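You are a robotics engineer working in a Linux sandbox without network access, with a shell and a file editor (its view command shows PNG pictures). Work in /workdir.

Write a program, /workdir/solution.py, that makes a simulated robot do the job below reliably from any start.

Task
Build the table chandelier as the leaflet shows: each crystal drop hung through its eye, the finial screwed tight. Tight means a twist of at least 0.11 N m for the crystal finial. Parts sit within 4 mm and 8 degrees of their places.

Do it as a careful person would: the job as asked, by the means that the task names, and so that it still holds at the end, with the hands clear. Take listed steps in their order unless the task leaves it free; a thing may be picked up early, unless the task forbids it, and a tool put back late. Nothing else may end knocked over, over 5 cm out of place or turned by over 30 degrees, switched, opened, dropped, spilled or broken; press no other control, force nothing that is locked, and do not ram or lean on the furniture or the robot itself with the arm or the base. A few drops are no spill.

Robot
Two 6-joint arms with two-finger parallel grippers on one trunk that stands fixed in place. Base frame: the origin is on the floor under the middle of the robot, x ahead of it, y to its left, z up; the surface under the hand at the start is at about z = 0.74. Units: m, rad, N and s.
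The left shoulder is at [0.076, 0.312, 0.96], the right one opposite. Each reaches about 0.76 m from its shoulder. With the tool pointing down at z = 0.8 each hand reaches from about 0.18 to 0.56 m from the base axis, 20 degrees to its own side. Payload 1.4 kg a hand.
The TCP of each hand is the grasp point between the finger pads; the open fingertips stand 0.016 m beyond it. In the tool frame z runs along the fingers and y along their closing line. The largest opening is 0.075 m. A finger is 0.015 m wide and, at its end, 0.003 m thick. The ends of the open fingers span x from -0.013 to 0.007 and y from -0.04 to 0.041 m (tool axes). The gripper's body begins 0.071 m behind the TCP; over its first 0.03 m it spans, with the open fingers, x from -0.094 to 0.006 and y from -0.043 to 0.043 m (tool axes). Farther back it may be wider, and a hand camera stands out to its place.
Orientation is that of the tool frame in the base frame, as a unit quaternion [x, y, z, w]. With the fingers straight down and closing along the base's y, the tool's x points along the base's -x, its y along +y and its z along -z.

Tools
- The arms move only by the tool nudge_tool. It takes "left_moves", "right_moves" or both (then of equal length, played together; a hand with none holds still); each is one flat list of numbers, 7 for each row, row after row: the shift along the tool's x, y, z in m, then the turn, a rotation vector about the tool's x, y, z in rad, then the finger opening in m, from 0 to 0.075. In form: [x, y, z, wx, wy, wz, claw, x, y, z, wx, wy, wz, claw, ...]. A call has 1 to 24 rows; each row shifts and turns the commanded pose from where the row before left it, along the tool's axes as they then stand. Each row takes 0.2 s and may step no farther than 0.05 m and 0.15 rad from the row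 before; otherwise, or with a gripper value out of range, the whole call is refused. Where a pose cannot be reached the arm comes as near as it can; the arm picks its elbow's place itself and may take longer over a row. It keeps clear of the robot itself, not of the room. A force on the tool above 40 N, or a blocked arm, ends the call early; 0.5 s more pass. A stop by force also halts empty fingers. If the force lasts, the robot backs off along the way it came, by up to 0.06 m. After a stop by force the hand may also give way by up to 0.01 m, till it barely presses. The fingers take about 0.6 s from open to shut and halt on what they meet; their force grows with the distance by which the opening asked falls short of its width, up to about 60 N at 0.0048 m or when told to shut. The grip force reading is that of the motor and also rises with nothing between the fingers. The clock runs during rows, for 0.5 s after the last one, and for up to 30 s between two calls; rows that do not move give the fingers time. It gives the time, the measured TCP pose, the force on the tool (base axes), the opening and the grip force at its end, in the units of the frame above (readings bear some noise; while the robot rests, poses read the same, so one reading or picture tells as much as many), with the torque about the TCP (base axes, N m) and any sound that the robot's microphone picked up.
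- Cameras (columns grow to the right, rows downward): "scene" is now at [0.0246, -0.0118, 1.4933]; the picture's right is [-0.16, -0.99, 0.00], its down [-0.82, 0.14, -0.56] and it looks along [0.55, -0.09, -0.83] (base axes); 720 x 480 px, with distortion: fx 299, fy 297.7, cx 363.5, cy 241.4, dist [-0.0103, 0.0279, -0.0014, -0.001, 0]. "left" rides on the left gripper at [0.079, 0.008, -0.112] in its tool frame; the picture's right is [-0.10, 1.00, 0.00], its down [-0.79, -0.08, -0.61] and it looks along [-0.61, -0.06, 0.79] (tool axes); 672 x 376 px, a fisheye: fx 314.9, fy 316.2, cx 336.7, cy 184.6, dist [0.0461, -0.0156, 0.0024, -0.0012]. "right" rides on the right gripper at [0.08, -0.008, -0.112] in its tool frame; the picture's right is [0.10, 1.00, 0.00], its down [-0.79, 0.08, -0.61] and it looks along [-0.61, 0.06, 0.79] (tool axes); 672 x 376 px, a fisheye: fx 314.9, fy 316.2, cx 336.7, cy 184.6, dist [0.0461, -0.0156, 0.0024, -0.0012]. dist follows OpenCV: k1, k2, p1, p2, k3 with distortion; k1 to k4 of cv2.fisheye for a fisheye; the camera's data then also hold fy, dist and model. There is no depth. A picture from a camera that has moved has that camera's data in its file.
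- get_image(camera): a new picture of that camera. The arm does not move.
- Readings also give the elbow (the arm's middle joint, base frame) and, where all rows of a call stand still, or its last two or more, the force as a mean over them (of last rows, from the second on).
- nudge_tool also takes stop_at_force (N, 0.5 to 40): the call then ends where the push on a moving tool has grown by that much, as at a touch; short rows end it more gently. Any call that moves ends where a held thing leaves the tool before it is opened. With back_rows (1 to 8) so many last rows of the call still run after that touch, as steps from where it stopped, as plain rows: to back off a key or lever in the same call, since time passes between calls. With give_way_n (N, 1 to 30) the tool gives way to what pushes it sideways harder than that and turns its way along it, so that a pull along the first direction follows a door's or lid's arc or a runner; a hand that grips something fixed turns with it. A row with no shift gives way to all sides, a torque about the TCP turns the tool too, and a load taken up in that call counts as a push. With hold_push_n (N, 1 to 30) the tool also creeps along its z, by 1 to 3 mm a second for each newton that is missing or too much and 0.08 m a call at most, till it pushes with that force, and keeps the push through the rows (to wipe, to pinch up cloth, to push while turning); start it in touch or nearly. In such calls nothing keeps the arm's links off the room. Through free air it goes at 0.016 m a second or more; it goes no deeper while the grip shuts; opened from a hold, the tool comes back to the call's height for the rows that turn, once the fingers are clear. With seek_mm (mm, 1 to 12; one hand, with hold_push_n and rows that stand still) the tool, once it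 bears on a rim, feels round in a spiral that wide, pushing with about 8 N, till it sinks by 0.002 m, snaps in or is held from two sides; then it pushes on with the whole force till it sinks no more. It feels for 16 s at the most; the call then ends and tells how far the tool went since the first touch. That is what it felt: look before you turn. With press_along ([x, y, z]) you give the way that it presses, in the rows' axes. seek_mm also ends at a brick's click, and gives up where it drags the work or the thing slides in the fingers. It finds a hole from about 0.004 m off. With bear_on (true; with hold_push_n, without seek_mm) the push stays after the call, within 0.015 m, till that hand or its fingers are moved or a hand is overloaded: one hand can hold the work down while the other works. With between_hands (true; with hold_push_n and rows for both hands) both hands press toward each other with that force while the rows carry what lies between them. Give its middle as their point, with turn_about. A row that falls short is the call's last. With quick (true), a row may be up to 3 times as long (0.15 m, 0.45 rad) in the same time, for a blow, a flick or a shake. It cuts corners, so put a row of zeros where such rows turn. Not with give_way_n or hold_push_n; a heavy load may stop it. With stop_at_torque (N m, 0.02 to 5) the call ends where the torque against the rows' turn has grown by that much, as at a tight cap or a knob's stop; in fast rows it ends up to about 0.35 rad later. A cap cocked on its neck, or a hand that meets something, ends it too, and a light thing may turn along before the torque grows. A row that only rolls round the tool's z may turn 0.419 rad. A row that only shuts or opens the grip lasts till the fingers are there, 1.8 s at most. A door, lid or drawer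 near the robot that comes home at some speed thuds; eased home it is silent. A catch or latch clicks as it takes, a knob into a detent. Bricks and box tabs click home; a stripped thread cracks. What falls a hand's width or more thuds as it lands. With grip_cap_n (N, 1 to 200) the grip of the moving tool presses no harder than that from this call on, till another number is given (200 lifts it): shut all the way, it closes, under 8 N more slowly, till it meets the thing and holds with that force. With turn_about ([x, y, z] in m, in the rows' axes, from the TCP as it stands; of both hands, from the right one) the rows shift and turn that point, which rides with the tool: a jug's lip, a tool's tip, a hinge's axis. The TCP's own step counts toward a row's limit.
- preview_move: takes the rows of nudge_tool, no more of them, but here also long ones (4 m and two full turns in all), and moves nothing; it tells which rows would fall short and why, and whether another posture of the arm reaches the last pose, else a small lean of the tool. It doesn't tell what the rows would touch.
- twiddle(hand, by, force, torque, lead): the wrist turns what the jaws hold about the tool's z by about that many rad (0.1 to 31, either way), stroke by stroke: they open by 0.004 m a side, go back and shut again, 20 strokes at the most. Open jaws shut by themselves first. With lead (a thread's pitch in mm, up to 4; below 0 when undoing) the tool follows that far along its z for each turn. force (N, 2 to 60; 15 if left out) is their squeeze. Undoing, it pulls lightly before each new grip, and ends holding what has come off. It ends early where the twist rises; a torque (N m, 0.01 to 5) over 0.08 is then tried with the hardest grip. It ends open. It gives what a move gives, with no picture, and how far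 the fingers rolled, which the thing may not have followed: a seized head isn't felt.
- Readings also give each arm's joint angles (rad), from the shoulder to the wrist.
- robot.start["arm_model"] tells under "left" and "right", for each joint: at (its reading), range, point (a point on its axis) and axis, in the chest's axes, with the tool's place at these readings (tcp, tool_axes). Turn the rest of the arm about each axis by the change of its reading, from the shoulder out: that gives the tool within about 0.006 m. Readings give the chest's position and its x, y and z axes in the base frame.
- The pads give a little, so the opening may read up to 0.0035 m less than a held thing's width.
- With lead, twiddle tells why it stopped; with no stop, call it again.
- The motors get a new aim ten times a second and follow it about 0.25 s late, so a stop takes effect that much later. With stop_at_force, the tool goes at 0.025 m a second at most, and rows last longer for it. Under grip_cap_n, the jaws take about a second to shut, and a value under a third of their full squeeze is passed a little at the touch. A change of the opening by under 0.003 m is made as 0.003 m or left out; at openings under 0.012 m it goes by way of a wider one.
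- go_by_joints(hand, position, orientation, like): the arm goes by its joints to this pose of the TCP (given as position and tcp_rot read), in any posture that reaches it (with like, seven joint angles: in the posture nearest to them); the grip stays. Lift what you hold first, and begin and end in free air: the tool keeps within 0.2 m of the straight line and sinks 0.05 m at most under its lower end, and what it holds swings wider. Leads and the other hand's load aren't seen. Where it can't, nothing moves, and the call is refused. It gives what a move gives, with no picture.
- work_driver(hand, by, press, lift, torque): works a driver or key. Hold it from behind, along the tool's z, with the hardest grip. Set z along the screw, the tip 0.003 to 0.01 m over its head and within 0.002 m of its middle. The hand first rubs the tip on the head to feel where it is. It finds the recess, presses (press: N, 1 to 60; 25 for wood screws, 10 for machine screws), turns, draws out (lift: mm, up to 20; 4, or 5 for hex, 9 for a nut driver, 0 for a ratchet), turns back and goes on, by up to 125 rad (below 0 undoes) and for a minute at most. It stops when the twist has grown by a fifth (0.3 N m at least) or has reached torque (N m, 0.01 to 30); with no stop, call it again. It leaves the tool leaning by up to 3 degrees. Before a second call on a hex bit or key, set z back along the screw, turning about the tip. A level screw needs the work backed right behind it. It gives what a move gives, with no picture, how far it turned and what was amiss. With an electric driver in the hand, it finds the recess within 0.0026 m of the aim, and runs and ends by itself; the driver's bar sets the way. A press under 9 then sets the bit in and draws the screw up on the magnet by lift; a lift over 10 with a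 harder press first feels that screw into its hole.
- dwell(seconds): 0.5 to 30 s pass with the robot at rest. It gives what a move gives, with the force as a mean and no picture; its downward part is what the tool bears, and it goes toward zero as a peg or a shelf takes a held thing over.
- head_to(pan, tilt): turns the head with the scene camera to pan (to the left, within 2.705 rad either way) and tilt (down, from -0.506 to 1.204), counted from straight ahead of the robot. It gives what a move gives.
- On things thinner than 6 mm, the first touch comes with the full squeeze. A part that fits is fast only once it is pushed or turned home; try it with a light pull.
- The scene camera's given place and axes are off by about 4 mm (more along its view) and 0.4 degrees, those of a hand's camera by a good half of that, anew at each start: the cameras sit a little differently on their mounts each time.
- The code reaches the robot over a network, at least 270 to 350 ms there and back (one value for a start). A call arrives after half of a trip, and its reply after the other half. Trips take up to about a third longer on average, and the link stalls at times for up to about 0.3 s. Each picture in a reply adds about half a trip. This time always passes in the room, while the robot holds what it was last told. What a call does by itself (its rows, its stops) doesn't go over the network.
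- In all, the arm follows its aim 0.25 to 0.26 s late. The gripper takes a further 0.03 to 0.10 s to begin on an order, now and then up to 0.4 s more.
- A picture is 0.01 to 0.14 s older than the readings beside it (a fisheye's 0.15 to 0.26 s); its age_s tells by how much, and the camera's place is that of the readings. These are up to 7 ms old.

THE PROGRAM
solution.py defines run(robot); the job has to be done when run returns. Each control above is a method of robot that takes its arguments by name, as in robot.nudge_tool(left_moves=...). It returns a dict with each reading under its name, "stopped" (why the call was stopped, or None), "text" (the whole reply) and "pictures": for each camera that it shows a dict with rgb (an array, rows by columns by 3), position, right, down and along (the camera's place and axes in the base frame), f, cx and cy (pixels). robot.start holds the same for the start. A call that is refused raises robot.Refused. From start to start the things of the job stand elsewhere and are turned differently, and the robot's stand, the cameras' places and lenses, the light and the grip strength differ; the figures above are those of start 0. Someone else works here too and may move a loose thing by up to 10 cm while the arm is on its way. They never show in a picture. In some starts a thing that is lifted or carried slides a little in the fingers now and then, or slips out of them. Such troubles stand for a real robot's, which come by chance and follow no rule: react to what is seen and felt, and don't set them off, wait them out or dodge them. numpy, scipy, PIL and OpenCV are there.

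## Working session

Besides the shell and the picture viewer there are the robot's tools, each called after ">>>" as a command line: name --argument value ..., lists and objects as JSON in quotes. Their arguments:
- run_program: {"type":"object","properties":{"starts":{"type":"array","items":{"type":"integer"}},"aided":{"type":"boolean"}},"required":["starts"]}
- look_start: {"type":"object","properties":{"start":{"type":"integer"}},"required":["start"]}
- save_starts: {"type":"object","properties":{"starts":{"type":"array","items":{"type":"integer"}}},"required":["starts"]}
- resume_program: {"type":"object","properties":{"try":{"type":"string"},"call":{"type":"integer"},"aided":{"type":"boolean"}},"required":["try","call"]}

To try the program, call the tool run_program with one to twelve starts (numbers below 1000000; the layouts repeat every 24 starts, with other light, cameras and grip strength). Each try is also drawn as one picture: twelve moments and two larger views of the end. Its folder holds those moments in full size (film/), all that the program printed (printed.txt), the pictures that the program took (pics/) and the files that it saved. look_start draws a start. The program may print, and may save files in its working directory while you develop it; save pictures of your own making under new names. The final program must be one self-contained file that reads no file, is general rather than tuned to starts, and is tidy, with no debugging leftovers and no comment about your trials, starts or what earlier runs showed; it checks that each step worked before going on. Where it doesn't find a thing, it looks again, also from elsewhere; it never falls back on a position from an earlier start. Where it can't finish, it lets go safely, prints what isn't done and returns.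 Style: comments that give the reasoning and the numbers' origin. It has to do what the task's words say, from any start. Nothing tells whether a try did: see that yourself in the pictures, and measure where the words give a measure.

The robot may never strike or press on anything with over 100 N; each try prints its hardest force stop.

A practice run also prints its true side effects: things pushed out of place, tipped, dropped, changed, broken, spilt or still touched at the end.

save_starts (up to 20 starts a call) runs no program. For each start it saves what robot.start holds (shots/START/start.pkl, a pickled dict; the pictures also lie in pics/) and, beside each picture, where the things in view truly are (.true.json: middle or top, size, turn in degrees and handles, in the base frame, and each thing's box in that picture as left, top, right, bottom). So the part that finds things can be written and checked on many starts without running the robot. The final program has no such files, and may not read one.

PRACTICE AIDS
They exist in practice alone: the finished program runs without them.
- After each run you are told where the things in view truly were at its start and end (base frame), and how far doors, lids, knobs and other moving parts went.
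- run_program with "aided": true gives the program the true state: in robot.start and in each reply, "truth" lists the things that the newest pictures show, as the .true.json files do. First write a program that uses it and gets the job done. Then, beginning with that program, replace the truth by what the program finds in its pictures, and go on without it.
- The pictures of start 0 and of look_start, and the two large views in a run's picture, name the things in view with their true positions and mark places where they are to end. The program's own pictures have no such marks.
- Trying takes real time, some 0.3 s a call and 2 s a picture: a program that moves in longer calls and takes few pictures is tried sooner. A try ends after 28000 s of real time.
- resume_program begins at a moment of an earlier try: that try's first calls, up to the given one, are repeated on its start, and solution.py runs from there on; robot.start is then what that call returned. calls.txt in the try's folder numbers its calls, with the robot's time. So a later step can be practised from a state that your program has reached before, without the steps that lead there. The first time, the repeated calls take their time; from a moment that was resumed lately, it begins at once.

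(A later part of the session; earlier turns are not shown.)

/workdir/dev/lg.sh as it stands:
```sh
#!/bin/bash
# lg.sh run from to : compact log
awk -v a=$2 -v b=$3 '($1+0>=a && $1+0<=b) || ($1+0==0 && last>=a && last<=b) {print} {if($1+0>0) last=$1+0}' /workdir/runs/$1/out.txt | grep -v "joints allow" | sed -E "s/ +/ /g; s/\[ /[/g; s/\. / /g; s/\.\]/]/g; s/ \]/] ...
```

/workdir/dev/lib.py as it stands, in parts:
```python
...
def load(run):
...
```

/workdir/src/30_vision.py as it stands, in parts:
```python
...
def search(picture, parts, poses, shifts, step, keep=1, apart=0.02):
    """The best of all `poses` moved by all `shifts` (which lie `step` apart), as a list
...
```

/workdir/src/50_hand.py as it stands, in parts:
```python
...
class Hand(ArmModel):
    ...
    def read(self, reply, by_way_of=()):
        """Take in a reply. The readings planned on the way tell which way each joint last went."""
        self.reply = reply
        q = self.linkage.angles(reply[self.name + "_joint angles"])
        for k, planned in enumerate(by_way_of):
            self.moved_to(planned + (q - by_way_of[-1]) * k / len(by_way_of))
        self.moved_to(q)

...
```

View /workdir/view/a.png

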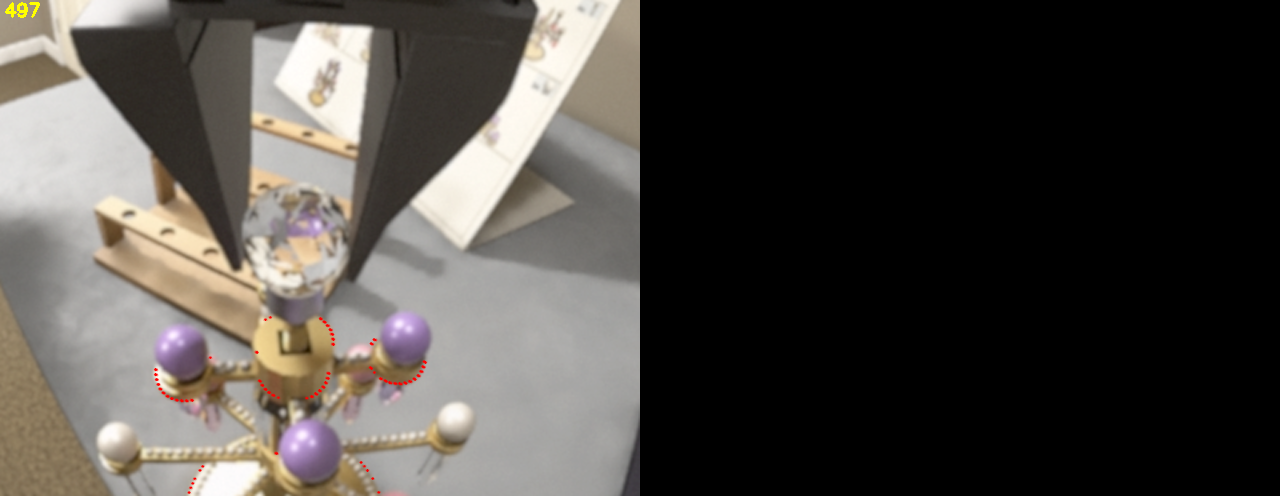

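```bash
cd /workdir && for s in 50 53 55 57 58 60 61 62 63 64 66 68; do grep -B8 "claw r (0.0464,)" runs/031_start$s/out.txt | grep -E "mv r (4|5) " | grep "w 0.[34]" | tail -1 | sed -E "s/ +/ /g; s/ dq .* w / w /" ; done; echo; grep -n "Trouble" runs/031_start55/out.txt | cut -c1-300; W=170 dev/lg.sh 031_start55 30 66 | grep -vE "see .* (mat|spacer|small star|large star)"
```

```text
 489 1139.0 mv r 5 at [315. -58. 968.] [-6. 11.] err [ 0.4 0.7 -9. ] [-0.3 0.5 0. ] w 0.40 tw -0.02
 521 1214.5 mv r 5 at [371. -37. 969.] [-9. 17.] err [ 0.6 0.9 -9.2] [-0.5 0.7 0.1] w 0.40 tw -0.03
 550 1286.1 mv r 5 at [417. -38. 968.] [-14. 19.] err [ 0.4 0.6 -8.9] [-0.3 0.6 0. ] w 0.39 tw -0.09
 521 1167.7 mv r 5 at [316. -41. 969.] [-2. 13.] err [ 0.5 0.5 -8.5] [-0.3 0.3 0.1] w 0.40 tw -0.02
 585 1329.7 mv r 5 at [397. -50. 969.] [-14. 22.] err [-0.3 0.1 -9.6] [-0.5 0.8 0. ] w 0.40 tw -0.04
 523 1209.5 mv r 5 at [364. -44. 969.] [-10. 17.] err [ 0.5 0.9 -9.1] [-0.5 0.8 0.1] w 0.41 tw -0.02
 547 1297.1 mv r 5 at [ 364. -117. 971.] [-23. 14.] err [-4. -1.9 -8.2] [-0.5 0.8 0.1] w 0.40 tw -0.02
 500 1171.9 mv r 5 at [363. -38. 971.] [-8. 17.] err [ 0.4 0.7 -9.3] [-0.5 0.7 0. ] w 0.41 tw -0.07
 495 1138.6 mv r 5 at [320. -35. 969.] [-3. 16.] err [-0.6 -0.6 -9.9] [-0.3 0.3 -0. ] w 0.40 tw 0.02
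 462 1060.2 mv r 5 at [370. -49. 969.] [-9. 14.] err [ 0.6 1.5 -8.8] [-0.5 0.7 0.1] w 0.40 tw -0.04
 629 1472.7 mv r 4 at [ 394. -330. 778.] [ 5. 16.] err [16.6 1.9 8.5] [ 0.4 -3.7 0.4] w 0.30 tw 0.11
 516 1193.3 mv r 5 at [316. -9. 965.] [ 1. 36.] err [-4.2 -3.2 -9.1] [-0.6 1.2 -0.2] w 0.38 tw -0.09

74:Trouble with the large star: the right arm was stopped: stopped in row 13 (right hand): the arm was blocked; the commanded pose is now the measured one
 30 85.3 see 030_right foot 0.89 51/110 sd [2 1.5 1.8] d [-0.3 0 -0.7] [0 0.1 0.3]
 31 89.0 mv r 5 at [577 41 913] [33 45] err [-0.2 1.4 1.8] [0 -0.2 0.2] w 0.00 tw 0.03
 32 89.0 see 032_right foot 0.86 51/168 sd [1.3 1.4 1.5] d [0.9 -1.6 -0.1] [0 0 -0.3]
 33 91.8 mv r 3 at [577 41 913] [33 45] err [0.8 -0.1 1.8] [0.1 -0.2 0.1] w 0.00 tw 0.04
 34 91.8 see 034_right foot 0.89 51/163 sd [0.8 0.9 0.7] d [-1.2 1.8 -0.1] [0 0 0.2]
 35 94.6 mv r 3 at [577 41 913] [33 45] err [1.1 -0.6 1.9] [0.1 -0.2 0] w 0.00 tw -0.02
 36 94.6 see 036_right foot 0.86 49/165 sd [0.6 0.6 0.7] d [-1 1 -0.1] [0 0 0.2]
 37 98.2 mv r 5 at [548 58 925] [3 45] err [-0.7 1.4 3.4] [0.1 -0.1 0.1] w 0.00 tw 0.01
 38 98.2 see 038_right foot 0.95 53/116 sd [1.1 1.4 1.4] d [0.8 -1.4 0.5] [0 0 -0.2]
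 39 101.6 mv r 4 at [567 71 902] [-12 60] err [-0.3 -1.7 -3.3] [-0.3 0 -0.2] w 0.00 tw -0.12
 40 101.6 see 040_right foot 0.95 55/201 sd [1 1.2 1.4] d [0.2 0.4 0.2] [0.1 0 0.2]
 40 101.6 STEM 5.5
 40 101.6 truth []
 41 103.6 claw r (0.0257,) -> 0.0259 0.1
 42 106.5 mv r 4 at [565 48 912] [6 60] err [1.3 0.7 3] [0.3 -0.4 0.2] w 0.00 tw -0.04
 43 106.5 see 043_right foot 0.96 121/297 sd [1.1 1.4 1.6] d [0 -0.5 -0.3] [0 0 0.7]
 44 108.9 mv r 2 at [565 47 913] [6 60] err [-0.3 -0.4 -0.4] [-0.2 0.1 0.1] w 0.00 tw 0.01
 45 112.0 mv r 8 at [609 52 887] [6 60] err [-0.5 0.2 1.3] [0.1 0.1 0] w 0.00 tw -0.01
 46 112.0 see 046_right foot 0.97 168/379 sd [1 1.1 1.2] d [0.2 -0.2 0.1] [0 0 0.7]
 47 114.5 mv r 2 at [609 52 887] [7 59] err [-0.2 0.2 0] [0 0 -0.1] w 0.00 tw -0.03
 48 116.2 claw r (0, 200) -> 0.0099 54.4
 49 120.3 ! nudge_tool stopped in row 13 (right hand): the arm was blocked; the commanded pose is now the measured one stops so far: 1 | stopped in row 13 (right hand): t
Trouble with the large star: the right arm was stopped: stopped in row 13 (right hand): the arm was blocked; the commanded pose is now the measured one
 49 120.3 WITHDRAW left None 0.075
 50 121.4 ! go_by_joints None stops so far: 1
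 50 121.4 WITHDRAW right foot 0.0098
 51 122.4 ! go_by_joints None stops so far: 1
 52 123.5 ! nudge_tool None stops so far: 1
 53 124.5 ! nudge_tool None stops so far: 1
 54 125.8 ! nudge_tool None stops so far: 1
 54 125.8 claw r (0.0257,) -> 0.0258 0.1
 55 128.9 ! nudge_tool None stops so far: 1
 55 128.9 mv r 8 at [565 47 913] [7 59] err [1.7 -0.2 0.7] [0 -0.3 -0.3] w 0.00 tw 0.07
 56 133.8 ! nudge_tool None stops so far: 1
 56 133.8 mv r 11 at [572 1 925] [63 45] err [0.6 0.6 5.4] [0 -0.5 -0] w 0.00 tw -0.01
 57 133.8 see 057_right foot 0.90 43/110 sd [4.9 4.4 1.4] d [0.2 -1.4 1] [0.1 -0.1 -0]
 58 136.8 ! nudge_tool None stops so far: 1
 58 136.8 mv r 3 at [559 12 925] [48 45] err [-0.4 0.1 -0.9] [-0.1 -0.1 -0.1] w 0.00 tw -0.02
 59 136.8 see 059_right foot 0.82 40/105 sd [1.3 1.4 1.4] d [1.7 -1.3 0.8] [0 -0.1 0.1]
 60 139.8 ! nudge_tool None stops so far: 1
 60 139.8 mv r 3 at [551 25 925] [33 45] err [0.4 -0.6 -0.3] [-0.1 -0.1 -0.2] w 0.00 tw -0.01
 61 139.8 see 061_right foot 0.82 41/108 sd [1.1 1.2 1.2] d [0.7 -1.1 -0.1] [0 0 -0.1]
 62 142.8 ! nudge_tool None stops so far: 1
 62 142.8 mv r 3 at [546 41 925] [18 45] err [0.7 0.6 1.8] [0.1 -0.3 -0] w 0.00 tw -0.03
 63 142.8 see 063_right foot 0.79 41/111 sd [1.1 1.2 1.3] d [1.4 0.7 2.1] [0.1 -0.2 -0]
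 64 145.8 ! nudge_tool None stops so far: 1
 64 145.8 mv r 3 at [546 57 925] [3 45] err [-0.5 0.7 2.7] [-0.1 -0.2 0.1] w 0.00 tw 0.09
 65 145.8 see 065_right foot 0.89 47/114 sd [1.1 1.3 1.3] d [0.1 1.6 0.5] [0.1 -0.1 0.2]
 66 148.7 ! nudge_tool None stops so far: 1
 66 148.7 mv r 3 at [546 58 925] [3 45] err [-0.1 -0.5 -0.3] [-0.1 0 -0.1] w 0.00 tw 0.01
```

```bash
cd /workdir && grep -E "STEM|truth|Trouble|plan|inhand" runs/031_start58/out.txt | head -40 | cut -c1-200; W=170 dev/lg.sh 031_start58 62 84
```

```text
  26   71.6    truth []
  39   96.5 STEM 88.5
  39   96.5    truth []
  71  169.9 plan large star [15. 35.] cpu 28
Trouble with the large star: the large star does not go down
Trouble with the large star: the large star does not go down
Trouble with the large star: the large star does not go down
Trouble with the large star: the large star does not go down
Trouble with the large star: the large star does not go down
Trouble with the large star: the large star does not go down
Trouble with the large star: the large star does not go down
 172  366.6    truth []
 194  422.7 plan pink drop [-16.  20.] cpu 42
 216  471.4    truth []
 216  471.4 plan pink drop [-16.  20.] cpu 44
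 239  522.2    truth []
 239  522.2 plan pink drop [-6. 30.] cpu 47
 265  580.7    truth []
 265  580.7 plan pink drop [-6. 30.] cpu 50
 289  636.4    truth []
 289  636.4 plan clear drop [-16.  20.] cpu 52
 313  690.5    truth []
 313  690.5 plan clear drop [-16.  20.] cpu 54
 339  746.7    truth []
 339  746.7 plan clear drop [-6. 30.] cpu 56
 363  803.8    truth []
 363  803.8 plan clear drop [-36.  60.] cpu 59
 392  880.4    truth []
 394  890.6 plan spacer [-10.  20.] cpu 63
 419  946.6    truth []
 419  946.6 plan small star [15. 20.] cpu 65
 443  997.2    truth []
 452 1024.3 plan purple drop [-26.  20.] cpu 68
 471 1064.3    truth []
 471 1064.3 plan purple drop [-16.  30.] cpu 70
 492 1109.3    truth []
 492 1109.3 plan purple drop [-6. 30.] cpu 72
 514 1158.5    truth []
 514 1158.5 plan purple drop [-6. 30.] cpu 74
 536 1207.5    truth []
 62 151.4 mv r 5 at [369 -42 897] [60 45] err [19.3 1.2 13.1] [0.7 -5 -1.5] w 2.26 tw 0.23
 63 153.9 mv r 5 at [369 -42 897] [60 45] err [19.2 1.2 13.1] [0.7 -4.9 -1.5] w 2.15 tw 0.21
 65 160.6 mv r 22 at [374 -42 891] [60 46] err [16.1 2.9 18.6] [1.6 -4.4 -1.5] w 2.15 tw 0.03
 66 163.6 mv r 8 at [369 -42 885] [60 45] err [20.4 4.6 24] [1.9 -5.7 -1.7] w 2.15 tw 0.04
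 69 166.9 claw r (0.0257,) -> 0.0259 1.2
 70 169.9 mv r 8 at [369 -70 942] [58 50] err [-5.1 3.5 -0.2] [0.7 0.7 0.8] w 0.00 tw 0.01
 71 169.9 see 071_right foot 0.71 41/211 sd [5.1 4.1 1.4] d [-3 -18.4 -4.3] [-0.3 0.5 -0.6]
 71 169.9 plan large star [15 35] cpu 28
 72 171.9 claw r (0.0394,) -> 0.0397 0.0
 73 176.5 mv r 15 at [552 -302 818] [15 35] err [-2.9 3.9 -1.2] [1 0.3 -0.5] w 0.00 tw -0.00
 74 176.5 see 074_right large star 0.65 167/358 sd [1 1 1.1] d [0.1 0.8 0.7] [0 -0.1 0.1]
 75 178.9 mv r 2 at [552 -302 817] [15 35] err [1.2 1.5 0.7] [0.4 -0.3 0.1] w 0.00 tw 0.03
 76 181.8 mv r 7 at [552 -302 773] [15 35] err [-2.4 4.6 -0.7] [1 0 0.5] w 0.00 tw 0.06
 77 181.8 see 077_right large star 0.66 226/368 sd [0.8 0.7 0.8] d [-0.8 0 -1.2] [0 0.1 -0]
 78 184.2 mv r 2 at [552 -302 773] [15 35] err [-0.3 0.8 -0.1] [0.2 0.1 -0] w 0.00 tw 0.04
 79 186.0 mv r 2 at [551 -302 773] [15 35] err [-0.1 1.1 0] [0.3 0 -0] w 0.00 tw -0.01
 80 187.9 mv r 2 at [551 -302 773] [15 35] err [0 0.3 0] [0.1 0 0] w 0.00 tw 0.07
 81 189.7 claw r (0, 35) -> 0.0258 33.5
 82 193.6 mv r 12 at [551 -302 808] [15 35] err [-2.3 0.7 -2.9] [0.2 0.7 -0.1] w 1.01 tw 0.01
 83 193.6 see 083_right fit 0.65 223/371 sd [1 0.5 4.1] d [0.2 -0.2 -0.4] [0.5 0.2 -0.2]
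 83 193.6 see 083_right fit 0.65 222/370 sd [1 0.5 1] d [0.2 -0.1 -0.4] [0.5 0.2 -0.2]
 84 199.0 mv r 14 at [507 -168 951] [21 34] err [-1.5 3.9 -0.1] [0.6 0.4 -0.3] w 1.02 tw -0.08
```

```bash
cd /workdir && W=170 dev/lg.sh 031_start58 44 70; W=170 dev/lg.sh 031_start55 68 92 | grep -v "stops so far"; python - <<'E'
import pickle,numpy as np
np.set_printoptions(linewidth=200,suppress=True,precision=3)
for run,a,b in (('031_start55',47,50),('031_start58',46,70)):
    for n,name,k,r in pickle.load(open(f'/workdir/runs/{run}/dbg.pkl','rb'))['replies']:
        if a<=n<=b: print(run,n,r['right_position'],r['right_wrist_force'],r['right_torque'],r['right_gripper_width'],r['right_gripper_force'],r['right_joint angles'] if a==47 else '')
E
```

```text
 44 109.6 mv r 2 at [478 -96 923] [89 46] err [-0.2 0.4 -0.2] [-0.1 0 0.1] w 0.00 tw 0.01
 45 112.7 mv r 8 at [479 -61 888] [88 45] err [-0.2 -0.1 1.5] [0.1 -0.3 -0.2] w 0.00 tw 0.03
 46 112.7 see 046_right foot 0.74 105/281 sd [1 0.9 0.9] d [0.6 -0.5 0.1] [0 0 0.2]
 47 115.0 mv r 2 at [479 -61 889] [88 45] err [-0.3 0.3 0.2] [0.1 0.2 -0.1] w 0.00 tw 0.02
 48 116.7 claw r (0, 200) -> 0.0098 56.2
 49 119.9 mv r 8 at [479 -61 898] [88 45] err [-2 7 8.7] [2.6 0.5 1] w 5.34 tw -0.07
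 50 122.0 mv r 3 at [479 -61 898] [88 45] err [-2.3 7 7.9] [2.5 0.6 1] w 4.92 tw 0.12
 51 124.0 mv r 3 at [479 -61 898] [88 45] err [-2.4 6.6 7.8] [2.4 0.6 1] w 4.57 tw 0.11
 52 126.0 mv r 3 at [479 -61 898] [88 45] err [-2.2 7 7.9] [2.4 0.5 1] w 4.26 tw 0.09
 53 128.1 mv r 3 at [479 -61 898] [88 45] err [-1.8 6.4 7.9] [2.4 0.5 0.9] w 4.01 tw 0.16
 54 130.1 mv r 3 at [479 -61 898] [88 45] err [-1.6 6.1 7.7] [2.3 0.4 0.8] w 3.80 tw 0.12
 55 132.2 mv r 3 at [479 -61 898] [88 45] err [-1.9 6 7.5] [2.3 0.5 0.8] w 3.61 tw 0.11
 56 136.0 mv r 12 at [415 -47 901] [73 46] err [19 -1.5 9.9] [0.3 -4.8 -0.9] w 3.44 tw 0.10
 57 139.2 mv r 9 at [369 -42 897] [60 45] err [19.7 0.6 13.3] [0.6 -5 -1.4] w 3.15 tw 0.16
 58 141.7 mv r 5 at [369 -42 897] [60 45] err [19.4 0.9 13.2] [0.6 -5 -1.4] w 2.90 tw 0.16
 59 144.1 mv r 5 at [369 -42 897] [60 45] err [19.2 1.1 13.2] [0.6 -5 -1.4] w 2.70 tw 0.18
 60 146.6 mv r 5 at [369 -42 897] [60 45] err [19.2 1.1 13.2] [0.7 -4.9 -1.4] w 2.53 tw 0.20
 61 149.0 mv r 5 at [369 -42 897] [60 45] err [19.2 1.1 13.2] [0.7 -4.9 -1.4] w 2.38 tw 0.14
 62 151.4 mv r 5 at [369 -42 897] [60 45] err [19.3 1.2 13.1] [0.7 -5 -1.5] w 2.26 tw 0.23
 63 153.9 mv r 5 at [369 -42 897] [60 45] err [19.2 1.2 13.1] [0.7 -4.9 -1.5] w 2.15 tw 0.21
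 65 160.6 mv r 22 at [374 -42 891] [60 46] err [16.1 2.9 18.6] [1.6 -4.4 -1.5] w 2.15 tw 0.03
 66 163.6 mv r 8 at [369 -42 885] [60 45] err [20.4 4.6 24] [1.9 -5.7 -1.7] w 2.15 tw 0.04
 69 166.9 claw r (0.0257,) -> 0.0259 1.2
 70 169.9 mv r 8 at [369 -70 942] [58 50] err [-5.1 3.5 -0.2] [0.7 0.7 0.8] w 0.00 tw 0.01
 68 150.4 claw r (0.0257,) -> 0.0258 0.0
 69 152.8 mv r 3 at [566 47 916] [7 55] err [0.9 -0.1 -1.4] [0 -0.1 0.1] w 0.00 tw 0.01
 70 152.8 see 070_right foot 0.97 126/284 sd [1.1 1.3 1.3] d [0.4 0.4 0.6] [0.1 -0.1 0.7]
 71 156.5 mv r 8 at [607 51 887] [7 55] err [-0.3 0.5 1.7] [-0.1 -0.1 0] w 0.00 tw 0.03
 72 156.5 see 072_right foot 0.95 165/361 sd [1 1.1 1.2] d [0.3 -0.4 -1.1] [0 0.1 0.6]
 73 159.0 mv r 2 at [607 51 887] [7 55] err [-0.3 0.2 1.4] [0.1 0 0.1] w 0.00 tw 0.06
 74 160.7 claw r (0, 200) -> 0.0098 54.5
 75 164.2 mv r 8 at [607 51 897] [8 55] err [-0.6 0.5 -3.7] [-0.1 0 -0.2] w 6.81 tw -0.06
 76 166.0 mv r 2 at [607 51 897] [7 55] err [-0.9 1.1 -3] [0 0.2 0.2] w 6.92 tw -0.16
 77 167.9 mv r 2 at [607 51 897] [7 55] err [-0.5 0.1 -2.8] [0 0.2 0.1] w 6.98 tw -0.05
 78 169.7 mv r 2 at [607 51 897] [8 55] err [-0.4 -0.3 -2.8] [-0.1 0.2 -0] w 7.01 tw -0.05
 79 171.8 mv r 2 at [607 51 897] [8 55] err [1 0.7 1.5] [0.1 -0.1 0] w 7.02 tw -0.07
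 80 176.7 mv r 17 at [507 5 898] [-10 55] err [0.8 2.2 -4.1] [0.2 0.3 0.5] w 7.25 tw -0.00
 81 181.3 mv r 16 at [414 -39 897] [-26 55] err [1 1.1 -2.7] [0.4 0.5 0.3] w 7.68 tw -0.02
 82 183.2 mv r 2 at [414 -39 897] [-26 56] err [-0.7 0.8 -0.3] [0 0.1 0.2] w 7.71 tw -0.05
 83 186.8 mv r 11 at [414 -39 885] [-26 55] err [1.9 0.7 7.7] [0.1 -1.1 -0.1] w 7.71 tw -0.01
 86 190.2 claw r (0.0257,) -> 0.0258 0.0
 87 193.3 mv r 8 at [377 -20 919] [-26 56] err [-0.8 -1.7 0.4] [-0.3 0.2 0] w 0.00 tw -0.05
 88 193.3 see 088_right foot 0.93 114/268 sd [3.8 3.9 1.2] d [0.1 1.1 0.1] [0 0 1.6]
 88 193.3 plan large star [11 35] cpu 27
 89 195.4 claw r (0.0394,) -> 0.0398 0.1
 90 200.8 mv r 17 at [580 -206 817] [11 35] err [-1.2 -0.7 0.1] [-0.4 0.1 -0.7] w 0.00 tw -0.11
 91 200.8 see 091_right large star 0.85 217/354 sd [1 1 1.1] d [-0.3 -1.5 -0.4] [0 0.1 -0.2]
 92 204.3 mv r 7 at [580 -207 772] [11 35] err [-1.2 -0.4 -0.6] [-0.1 0.2 0] w 0.00 tw -0.03
031_start55 47 [0.6116, 0.0527, 0.8923] [1.3, 1.3, 0.1] [-0.01, 0.05, -0.04] 0.0259 0.0 [0.658, 0.974, 0.0, 1.047, 0.148, 2.018, 0.353]
031_start55 48 [0.6117, 0.0525, 0.8923] [3.2, 2.9, 0.4] [-0.06, 0.11, -0.09] 0.0099 54.4 [0.658, 0.974, 0.0, 1.047, 0.148, 2.019, 0.354]
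031_start55 49 [0.6111, 0.0531, 0.8924] [0.0, 0.8, -0.4] [0.17, -0.25, -0.02] 0.0098 54.4 [0.66, 0.972, 0.0, 1.047, 0.152, 2.021, 0.356]
031_start55 50 [0.6109, 0.053, 0.892] [-0.5, 0.0, -0.3] [0.13, -0.15, 0.06] 0.0098 53.6 [0.66, 0.972, 0.0, 1.047, 0.152, 2.019, 0.358]
031_start58 47 [0.4761, -0.0571, 0.8867] [0.2, -0.2, -0.2] [0.04, 0.03, 0.05] 0.0254 0.2 
031_start58 48 [0.4762, -0.0572, 0.8869] [0.3, 0.0, 0.0] [0.01, 0.16, 0.02] 0.0098 56.2 
031_start58 49 [0.4752, -0.0505, 0.9047] [3.9, 1.5, 0.1] [0.15, 0.1, 0.04] 0.0098 57.4 
031_start58 50 [0.4752, -0.0505, 0.9042] [0.2, 0.4, 0.3] [0.08, -0.08, 0.03] 0.0098 57.0 
031_start58 51 [0.4752, -0.0508, 0.9042] [0.8, -0.6, -0.1] [0.06, -0.08, 0.02] 0.0098 56.9 
031_start58 52 [0.4745, -0.0497, 0.9039] [1.6, -0.1, 0.1] [0.08, -0.04, 0.05] 0.0098 57.1 
031_start58 53 [0.4755, -0.0513, 0.9039] [0.4, -0.2, 0.8] [0.06, -0.11, 0.04] 0.0098 56.6 
031_start58 54 [0.4756, -0.0515, 0.9039] [-0.3, 0.2, -1.1] [0.04, -0.08, 0.03] 0.0098 56.9 
031_start58 55 [0.4755, -0.0514, 0.9038] [1.9, 0.4, -1.1] [0.08, -0.1, 0.0] 0.0098 57.4 
031_start58 56 [0.4339, -0.0463, 0.9066] [4.4, -0.3, -2.3] [0.04, -0.1, 0.01] 0.0098 57.3 
031_start58 57 [0.3891, -0.0396, 0.9066] [2.5, -0.9, -2.5] [-0.07, -0.12, 0.01] 0.0098 57.1 
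031_start58 58 [0.389, -0.0396, 0.9064] [1.1, -2.3, -1.7] [-0.02, -0.2, -0.04] 0.0098 57.4 
031_start58 59 [0.3888, -0.0394, 0.9064] [3.0, -1.3, -1.8] [-0.02, -0.14, 0.04] 0.0098 57.0 
031_start58 60 [0.3886, -0.0394, 0.9063] [3.2, -1.0, -1.2] [-0.12, -0.11, 0.02] 0.0098 56.7 
031_start58 61 [0.3886, -0.0393, 0.9063] [1.6, -0.7, -1.7] [-0.06, -0.14, -0.03] 0.0098 57.4 
031_start58 62 [0.3885, -0.0394, 0.9061] [3.1, -0.7, -1.0] [-0.1, -0.17, 0.01] 0.0098 57.2 
031_start58 63 [0.3884, -0.0393, 0.9061] [2.6, -0.5, -0.7] [-0.05, -0.16, 0.03] 0.0098 56.8 
031_start58 64 [0.3898, -0.037, 0.9053] [3.0, -3.4, 4.8] [-0.19, 0.02, 0.02] 0.0098 57.6 
031_start58 65 [0.3903, -0.0371, 0.9057] [0.7, -1.6, 0.9] [-0.02, -0.07, -0.05] 0.0098 57.4 
031_start58 66 [0.3906, -0.0363, 0.9055] [1.3, -1.9, 2.8] [-0.09, -0.03, -0.05] 0.0098 57.3 
031_start58 67 [0.3914, -0.0366, 0.9059] [2.5, -1.0, -0.3] [0.03, 0.08, 0.06] 0.0098 57.3 
031_start58 68 [0.3915, -0.0366, 0.906] [2.1, -0.7, -0.1] [0.03, 0.03, 0.06] 0.0098 56.6 
031_start58 69 [0.3922, -0.0378, 0.9055] [2.5, -0.1, -0.1] [-0.01, 0.09, 0.06] 0.0259 1.2 
031_start58 70 [0.3643, -0.0657, 0.9374] [-0.8, 0.2, -1.0] [-0.02, 0.01, 0.01] 0.0258 0.1 
```

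```bash
cd /workdir && cat > dev/st.py <<'E'
# statistics over run logs: st.py 026 028 ...
import sys,glob,re,numpy as np,collections
np.set_printoptions(linewidth=200,suppress=True,precision=1)
num=lambda s:[float(x) for x in re.findall(r'-?\d+\.?\d*',s)]
for r in sys.argv[1:]:
  for f in sorted(glob.glob(f'/workdir/runs/{r}*/out.txt')):
    L=open(f).read().split('\n'); name=f.split('/')[-2]; out=[]; thing=''
    for l in L:
        if ' plan ' in l: thing=' '.join(l.split()[3:5])[:9]
        m=re.search(r'see (\d+)_\w+ fit (\S+) (\d+)/(\d+) sd (.*?) d (.*)',l)
        if m:
            d=np.array(num(m[6])); wide=num(m[5])[2]>3
            if wide and d[2]<-2.5 or not wide and (float(m[2])<0.55 or np.abs(d[:3]).max()>2.0 or np.abs(d[3:]).max()>3.5): out.append(f'{m[1]} {"WIDE" if wide else ""} {thing} {m[2]} {d}')
        if '  ! ' in l and 'None stops so far' not in l: out.append(l.strip()[:100])
    tw=[(l.split()[0],num(l.split('tw')[1])[0]) for l in L if ' mv r' in l and ' tw ' in l]
    k=[i for i,(n,t) in enumerate(tw) if t>0.14]
    print(name,'| tw>0.14:',' '.join('%s:%.2f'%tw[i] for i in k[-5:]))
    for o in out[:8]: print('     ',o)
E
python dev/st.py 031; W=170 dev/lg.sh 031_start58 85 104 | grep -v " fit "
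```

```text
031_start50 | tw>0.14: 704:0.32 705:0.36 706:0.41
031_start53 | tw>0.14: 741:0.23 742:0.29 743:0.33
      240  clear dro 0.82 [ 0.6  0.1  0.7 -0.7 -3.9 -0. ]
031_start55 | tw>0.14: 801:0.30 808:0.18 809:0.24 810:0.31
      49  120.3   ! nudge_tool stopped in row 13 (right hand): the arm was blocked; the commanded pose is 
031_start57 | tw>0.14: 743:0.15 744:0.26 745:0.28 746:0.28
      083  large sta 0.54 [ 0.1 -0.2  0.5  0.3  0.2  0.7]
      490  finial [- 0.49 [ 0.   0.6 -0.2 -1.4 -0.6  1. ]
      493  finial [- 0.51 [ 0.4  0.1 -0.8 -0.4 -0.6  0. ]
031_start58 | tw>0.14: 828:0.28 829:0.17 830:0.23 831:0.23 832:0.32
      122  large sta 0.23 [-1.1  0.8 -2.9  0.2  1.6 -0.5]
      131  large sta 0.19 [-1.3 -0.2 -2.9  0.5  1.3  0.4]
      141  large sta 0.19 [-1.3 -0.2 -3.   0.6  1.5  0.6]
      150  large sta 0.22 [-1.4  0.4 -2.7  0.2  1.8 -0.2]
      160  large sta 0.26 [-0.2  0.4 -3.   0.7  1.6 -0. ]
      553  finial [- 0.00 [-0.2  0.2 -1.1  0.   0.   0. ]
      556 WIDE finial [- 0.62 [ 0.7 -0.1 -4.9 -0.1 -0.1 -0. ]
      556  finial [- 0.51 [-0.2  1.7  0.2  0.2  0.2  0.1]
031_start60 | tw>0.14: 522:0.16 747:0.16 748:0.24 749:0.27 750:0.29
031_start61 | tw>0.14: 755:0.17 756:0.34 757:0.32 758:0.39
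      278  clear dro 0.53 [ 0.2  0.1 -0.1 -1.1 -2.4 -0. ]
      514 WIDE finial [1 0.64 [ 0.1  0.4 -8.9 -0.4 -0.2  0.3]
031_start62 | tw>0.14: 723:0.17 724:0.16 725:0.22 726:0.25 727:0.19
031_start63 | tw>0.14: 717:0.16 718:0.26 719:0.29 720:0.32
031_start64 | tw>0.14: 675:0.26 676:0.32 677:0.33
031_start66 | tw>0.14: 589:0.15 601:0.51 603:0.58 605:0.24
      540  finial [4 0.65 [-0.1 -0.2 -0.4  2.5 -3.7 -0. ]
      615 1442.3   ! nudge_tool None heard: thud, thud
      618 1450.6   ! nudge_tool None heard: thud
      625  finial [4 0.15 [ 1.1  0.3  1.9  0.1  0.2 -0. ]
031_start68 | tw>0.14: 763:0.17 773:0.32 774:0.24 775:0.22
      079  large sta 0.52 [-0.4 -0.4  0.1 -0.4  0.  -0. ]
      174  pink drop 0.54 [-0.7  0.3 -0.7  0.6 -2.7  0. ]
      487 WIDE finial [ 0.69 [-0.7 -0.5 -5.2 -0.7 -0.6  3.1]
 85 202.8 mv r 12 at [402 -43 976] [28 35] err [-3.2 3.3 -8.8] [-0.1 1.1 -0.3] w 1.06 tw -0.03
 86 202.8 see 086_right foot 0.93 56/235 sd [1.6 1.7 1.1] d [-2.6 -8.6 -1.9] [-0.2 0.3 -0.7]
 87 205.4 mv r 3 at [401 -46 960] [28 35] err [-1.6 -0.5 -2.5] [-0.2 0.2 0.3] w 1.05 tw 0.04
 88 207.3 mv r 2 at [401 -46 960] [28 35] err [0.5 1.1 0.4] [0.5 0 -0.6] w 1.03 tw -0.03
 89 207.3 see 089_right foot 0.91 62/216 sd [1.1 0.9 0.9] d [-1.9 0.4 -0.7] [0 0.1 -0]
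 90 210.0 mv r 2 at [400 -46 956] [27 35] err [-0.9 0.7 0.3] [0.3 0.3 -0.5] w 1.04 tw 0.02
 91 211.8 mv r 2 at [400 -46 956] [27 35] err [0 0 -0.1] [0 0 -0] w 1.04 tw -0.00
 92 215.8 mv r 13 at [400 -46 941] [27 35] err [0.6 0.2 11.8] [0.2 -1.2 0.2] w 1.04 tw 0.05
Trouble with the large star: the large star does not go down
 92 215.8 WITHDRAW left None 0.075
 93 216.9 WITHDRAW right large star 0.0258
 95 221.0 mv r 8 at [399 -47 976] [28 36] err [-0.5 0.1 -1] [-0.1 0.4 -0] w 0.95 tw 0.04
 96 223.1 mv r 3 at [400 -46 976] [27 35] err [-2.1 2.1 0.1] [0.7 0.5 0.1] w 0.97 tw -0.01
 97 223.1 see 097_right foot 0.96 54/226 sd [1.2 1.1 1] d [-0.3 -0.7 -0.4] [0 0.1 -0.1]
 98 225.9 mv r 4 at [400 -46 960] [27 35] err [-1.5 0.1 -2] [0.1 0.2 0.1] w 0.96 tw 0.00
 99 227.7 mv r 2 at [400 -46 959] [27 35] err [-0.7 -0.4 -0.4] [-0.1 0.2 0.1] w 0.98 tw 0.06
 100 227.7 see 100_right foot 0.91 64/198 sd [1 0.9 0.9] d [-1.1 0.2 -0.4] [0 0.1 -0.1]
 101 230.4 mv r 2 at [400 -46 956] [27 37] err [-0.5 0.8 -0.8] [0.3 0.3 -0.5] w 0.98 tw -0.02
 102 232.3 mv r 2 at [400 -46 955] [27 37] err [-0.4 0.6 -0] [0 0 0.3] w 0.99 tw 0.03
 103 234.1 mv r 2 at [400 -46 955] [27 37] err [-0.3 0.5 -0] [0.2 0.1 -0.2] w 0.99 tw 0.00
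 104 236.1 mv r 2 at [399 -46 955] [27 37] err [0 0 -0] [0 0 0.1] w 0.99 tw 0.00
```

```bash
cd /workdir && for x in "58 112 122" "58 550 560" "61 508 522" "68 480 495"; do set -- $x; W=150 dev/lg.sh 031_start$1 $2 $3 | grep -E " fit |claw|Trouble|mv" | sed "s/^/$1:/"; done; python dev/v.py 031_start58 122 553 556 s=1.6 c=3 b=220,90,480,330; cp view/a.png view/b.png;  python dev/v.py 031_start61 511 514 s=1.6 c=3 b=220,90,480,330; cp view/a.png view/c.png; python dev/v.py 031_start68 484 487 s=1.6 c=3 b=220,90,480,330; python -c "
import cv2,numpy as np
cv2.imwrite('/workdir/view/a.png',np.vstack([cv2.imread('/workdir/view/%s.png'%k) for k in 'bca']))"
```

```text
58: 112 249.8 see 112_right fit 0.69 174/278 sd [0.9 0.6 4.1] d [0.3 -0.2 -0.6] [-1.2 3.3 0.2]
58: 112 249.8 see 112_right fit 0.69 172/275 sd [0.9 0.6 1] d [0.3 -0.2 -0.6] [-1.2 3.3 0.3]
58: 113 252.5 mv r 2 at [399 -46 956] [27 38] err [-1.2 1.7 -0.2] [0.4 0.3 0.4] w 0.98 tw 0.08
58: 114 254.3 mv r 2 at [399 -46 956] [27 38] err [0.6 -0.1 0.6] [-0.1 -0.2 0.2] w 0.98 tw 0.01
58: 115 258.6 mv r 14 at [399 -46 940] [27 39] err [8.7 8 12.9] [2.1 -2.3 -0] w 0.98 tw -0.02
58:Trouble with the large star: the large star does not go down
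58: 118 263.5 mv r 7 at [408 -38 976] [27 42] err [-1.3 -0.4 -1.5] [-0.2 0.3 0.1] w 0.95 tw 0.02
58: 119 265.7 mv r 3 at [399 -46 976] [27 39] err [-1 -1.2 -1.3] [-0.4 0.3 0.1] w 0.97 tw 0.07
58: 121 268.1 mv r 2 at [399 -46 960] [27 38] err [-0.3 0.1 -1.5] [0.1 0.3 -0.3] w 0.98 tw -0.06
58: 122 268.1 see 122_right fit 0.41 112/301 sd [0.9 0.6 4.1] d [0 0.2 1.8] [-1.6 4.7 1.2]
58: 122 268.1 see 122_right fit 0.23 57/287 sd [0.9 0.6 1] d [-1.1 0.8 -2.9] [0.2 1.6 -0.5]
58: 550 1244.7 mv r 2 at [477 -464 759] [-84 43] err [-0.5 0.2 1] [0.1 0.1 0] w 0.00 tw 0.03
58: 551 1247.4 claw r (0, 25) -> 0.029 22.0
58: 552 1251.3 mv r 12 at [477 -464 795] [-84 43] err [-0.1 0.4 -1.1] [0 0.2 0] w 0.40 tw 0.10
58: 553 1251.3 see 553_right fit 0.00 0/0 sd [0.5 1 4.1] d [2.2 0.4 -0.3] [0 0 0]
58: 553 1251.3 see 553_right fit 0.00 0/0 sd [0.5 1 1] d [-0.2 0.2 -1.1] [0 0 0]
58: 554 1257.0 mv r 16 at [417 -287 825] [-59 -2] err [-2.8 0.8 -4.2] [0.3 0.9 0] w 0.40 tw 0.02
58: 555 1261.5 mv r 15 at [358 -174 796] [-50 -35] err [0.9 1.3 1.5] [0.1 0.1 -0.7] w 0.38 tw -0.01
58: 556 1261.5 see 556_right fit 0.62 26/66 sd [0.7 0.8 4.1] d [0.7 -0.1 -4.9] [-0.1 -0.1 -0]
58: 556 1261.5 see 556_right fit 0.51 22/66 sd [0.7 0.8 1] d [-0.2 1.7 0.2] [0.2 0.2 0.1]
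58: 557 1264.4 mv r 4 at [358 -175 782] [-50 -35] err [-1.4 0.6 -0.3] [0.1 0 0.2] w 0.37 tw 0.01
58: 558 1266.2 mv r 2 at [357 -175 781] [-51 -35] err [-0.8 0.6 -0.2] [-0.1 0.2 -0.1] w 0.37 tw -0.01
58: 559 1268.1 mv r 2 at [357 -175 782] [-51 -35] err [0.2 0 0.3] [0.1 0 -0.1] w 0.37 tw 0.03
58: 560 1271.3 mv r 9 at [358 -175 774] [-50 -35] err [0.7 0.1 0.5] [0.3 -0.4 0.1] w 0.37 tw 0.02
61: 509 1203.0 mv r 2 at [450 -327 770] [108 -27] err [-0.7 0.5 -0.6] [0.3 0.2 -0.1] w 0.00 tw -0.01
61: 510 1205.0 mv r 2 at [450 -327 770] [108 -27] err [-0.2 0.8 -0.3] [0.2 -0.1 -0.2] w 0.00 tw -0.05
61: 511 1206.9 mv r 2 at [450 -326 770] [108 -27] err [-0.1 -0.5 0] [0 0 -0.1] w 0.00 tw -0.01
61: 512 1209.2 claw r (0, 25) -> 0.0289 24.2
61: 513 1213.1 mv r 12 at [450 -327 805] [108 -27] err [0.3 0.1 -0.5] [0 0.1 0] w 0.40 tw 0.03
61: 514 1213.1 see 514_right fit 0.64 42/92 sd [0.6 1 4.1] d [0.1 0.4 -8.9] [-0.4 -0.2 0.3]
61: 514 1213.1 see 514_right fit 0.69 46/93 sd [0.6 1 1] d [0 0 -0.3] [-0.3 -0.2 0.1]
61: 515 1220.0 mv r 16 at [453 -326 816] [48 13] err [1.6 -0.7 2.3] [-0.1 -0.3 -0.1] w 0.40 tw 0.01
61: 516 1224.5 mv r 15 at [470 -300 804] [0 56] err [-0.4 0.7 0.4] [0.2 0 0.1] w 0.40 tw 0.01
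61: 517 1224.5 see 517_right fit 0.56 38/94 sd [1 0.5 4.1] d [0.5 0 -1.1] [0 0.3 0]
61: 517 1224.5 see 517_right fit 0.57 39/94 sd [1 0.5 1] d [0.4 0 -1.1] [0 0.3 0]
61: 518 1227.5 mv r 4 at [470 -300 786] [0 56] err [0.5 0 0.6] [-0.1 -0.1 0] w 0.39 tw -0.03
61: 519 1230.6 mv r 8 at [470 -300 778] [0 56] err [2.2 1.1 1.7] [0.1 -0.5 0.2] w 0.39 tw 0.05
61: 521 1233.0 claw r (0.0464,) -> 0.0464 0.0
61: 522 1235.9 mv r 7 at [472 -299 825] [0 56] err [0.3 0 0.6] [0 0 -0] w 0.00 tw 0.02
68: 480 1113.0 mv r 2 at [371 -321 805] [-11 -25] err [0.5 -0.1 -0.5] [-0.2 0.1 0.2] w 0.00 tw 0.00
68: 481 1115.9 mv r 7 at [370 -321 760] [-12 -25] err [1 0.1 -1] [0 0 0.2] w 0.00 tw 0.05
68: 483 1118.2 mv r 2 at [371 -321 761] [-12 -25] err [-1.6 -0.5 -0.2] [-0.2 0.6 0.1] w 0.00 tw 0.01
68: 484 1120.0 mv r 2 at [371 -321 761] [-12 -25] err [-0.3 0.5 -0.3] [0 0 0.1] w 0.00 tw -0.00
68: 485 1122.7 claw r (0, 25) -> 0.029 26.5
68: 486 1126.5 mv r 12 at [371 -321 796] [-12 -25] err [0.9 0.1 0.1] [0 0.1 0] w 0.39 tw -0.02
68: 487 1126.5 see 487_right fit 0.69 49/96 sd [1 0.5 4.1] d [-0.7 -0.5 -5.2] [-0.7 -0.6 3.1]
68: 487 1126.5 see 487_right fit 0.66 47/95 sd [1 0.5 1] d [0 0.3 -0.2] [-0.2 0.3 1]
68: 488 1132.7 mv r 14 at [408 -239 830] [5 14] err [0.9 0.7 0.2] [0.2 0 -0.2] w 0.39 tw -0.03
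68: 489 1136.9 mv r 14 at [374 -115 805] [30 55] err [-0.1 0.2 -0.4] [0.3 0 -0.1] w 0.38 tw 0.05
68: 490 1136.9 see 490_right fit 0.72 52/98 sd [0.9 0.7 4.1] d [-1.5 -0.6 0.6] [-0.2 -2.1 -0]
68: 490 1136.9 see 490_right fit 0.76 55/97 sd [0.9 0.7 1] d [-1.4 -0.6 0.6] [0 -1.9 -0]
68: 491 1139.8 mv r 4 at [375 -114 786] [30 53] err [0.5 0.3 -0.4] [0.2 -0.1 0.2] w 0.37 tw -0.01
68: 492 1142.6 mv r 7 at [375 -114 778] [30 53] err [0.6 0.8 0.4] [0.3 -0.2 0.2] w 0.37 tw -0.04
68: 494 1144.8 claw r (0.0464,) -> 0.0461 0.1
68: 495 1147.6 mv r 7 at [376 -114 823] [30 53] err [0.9 0.7 0.7] [0.3 -0.1 0.1] w 0.00 tw 0.02
no 511
no 484
```

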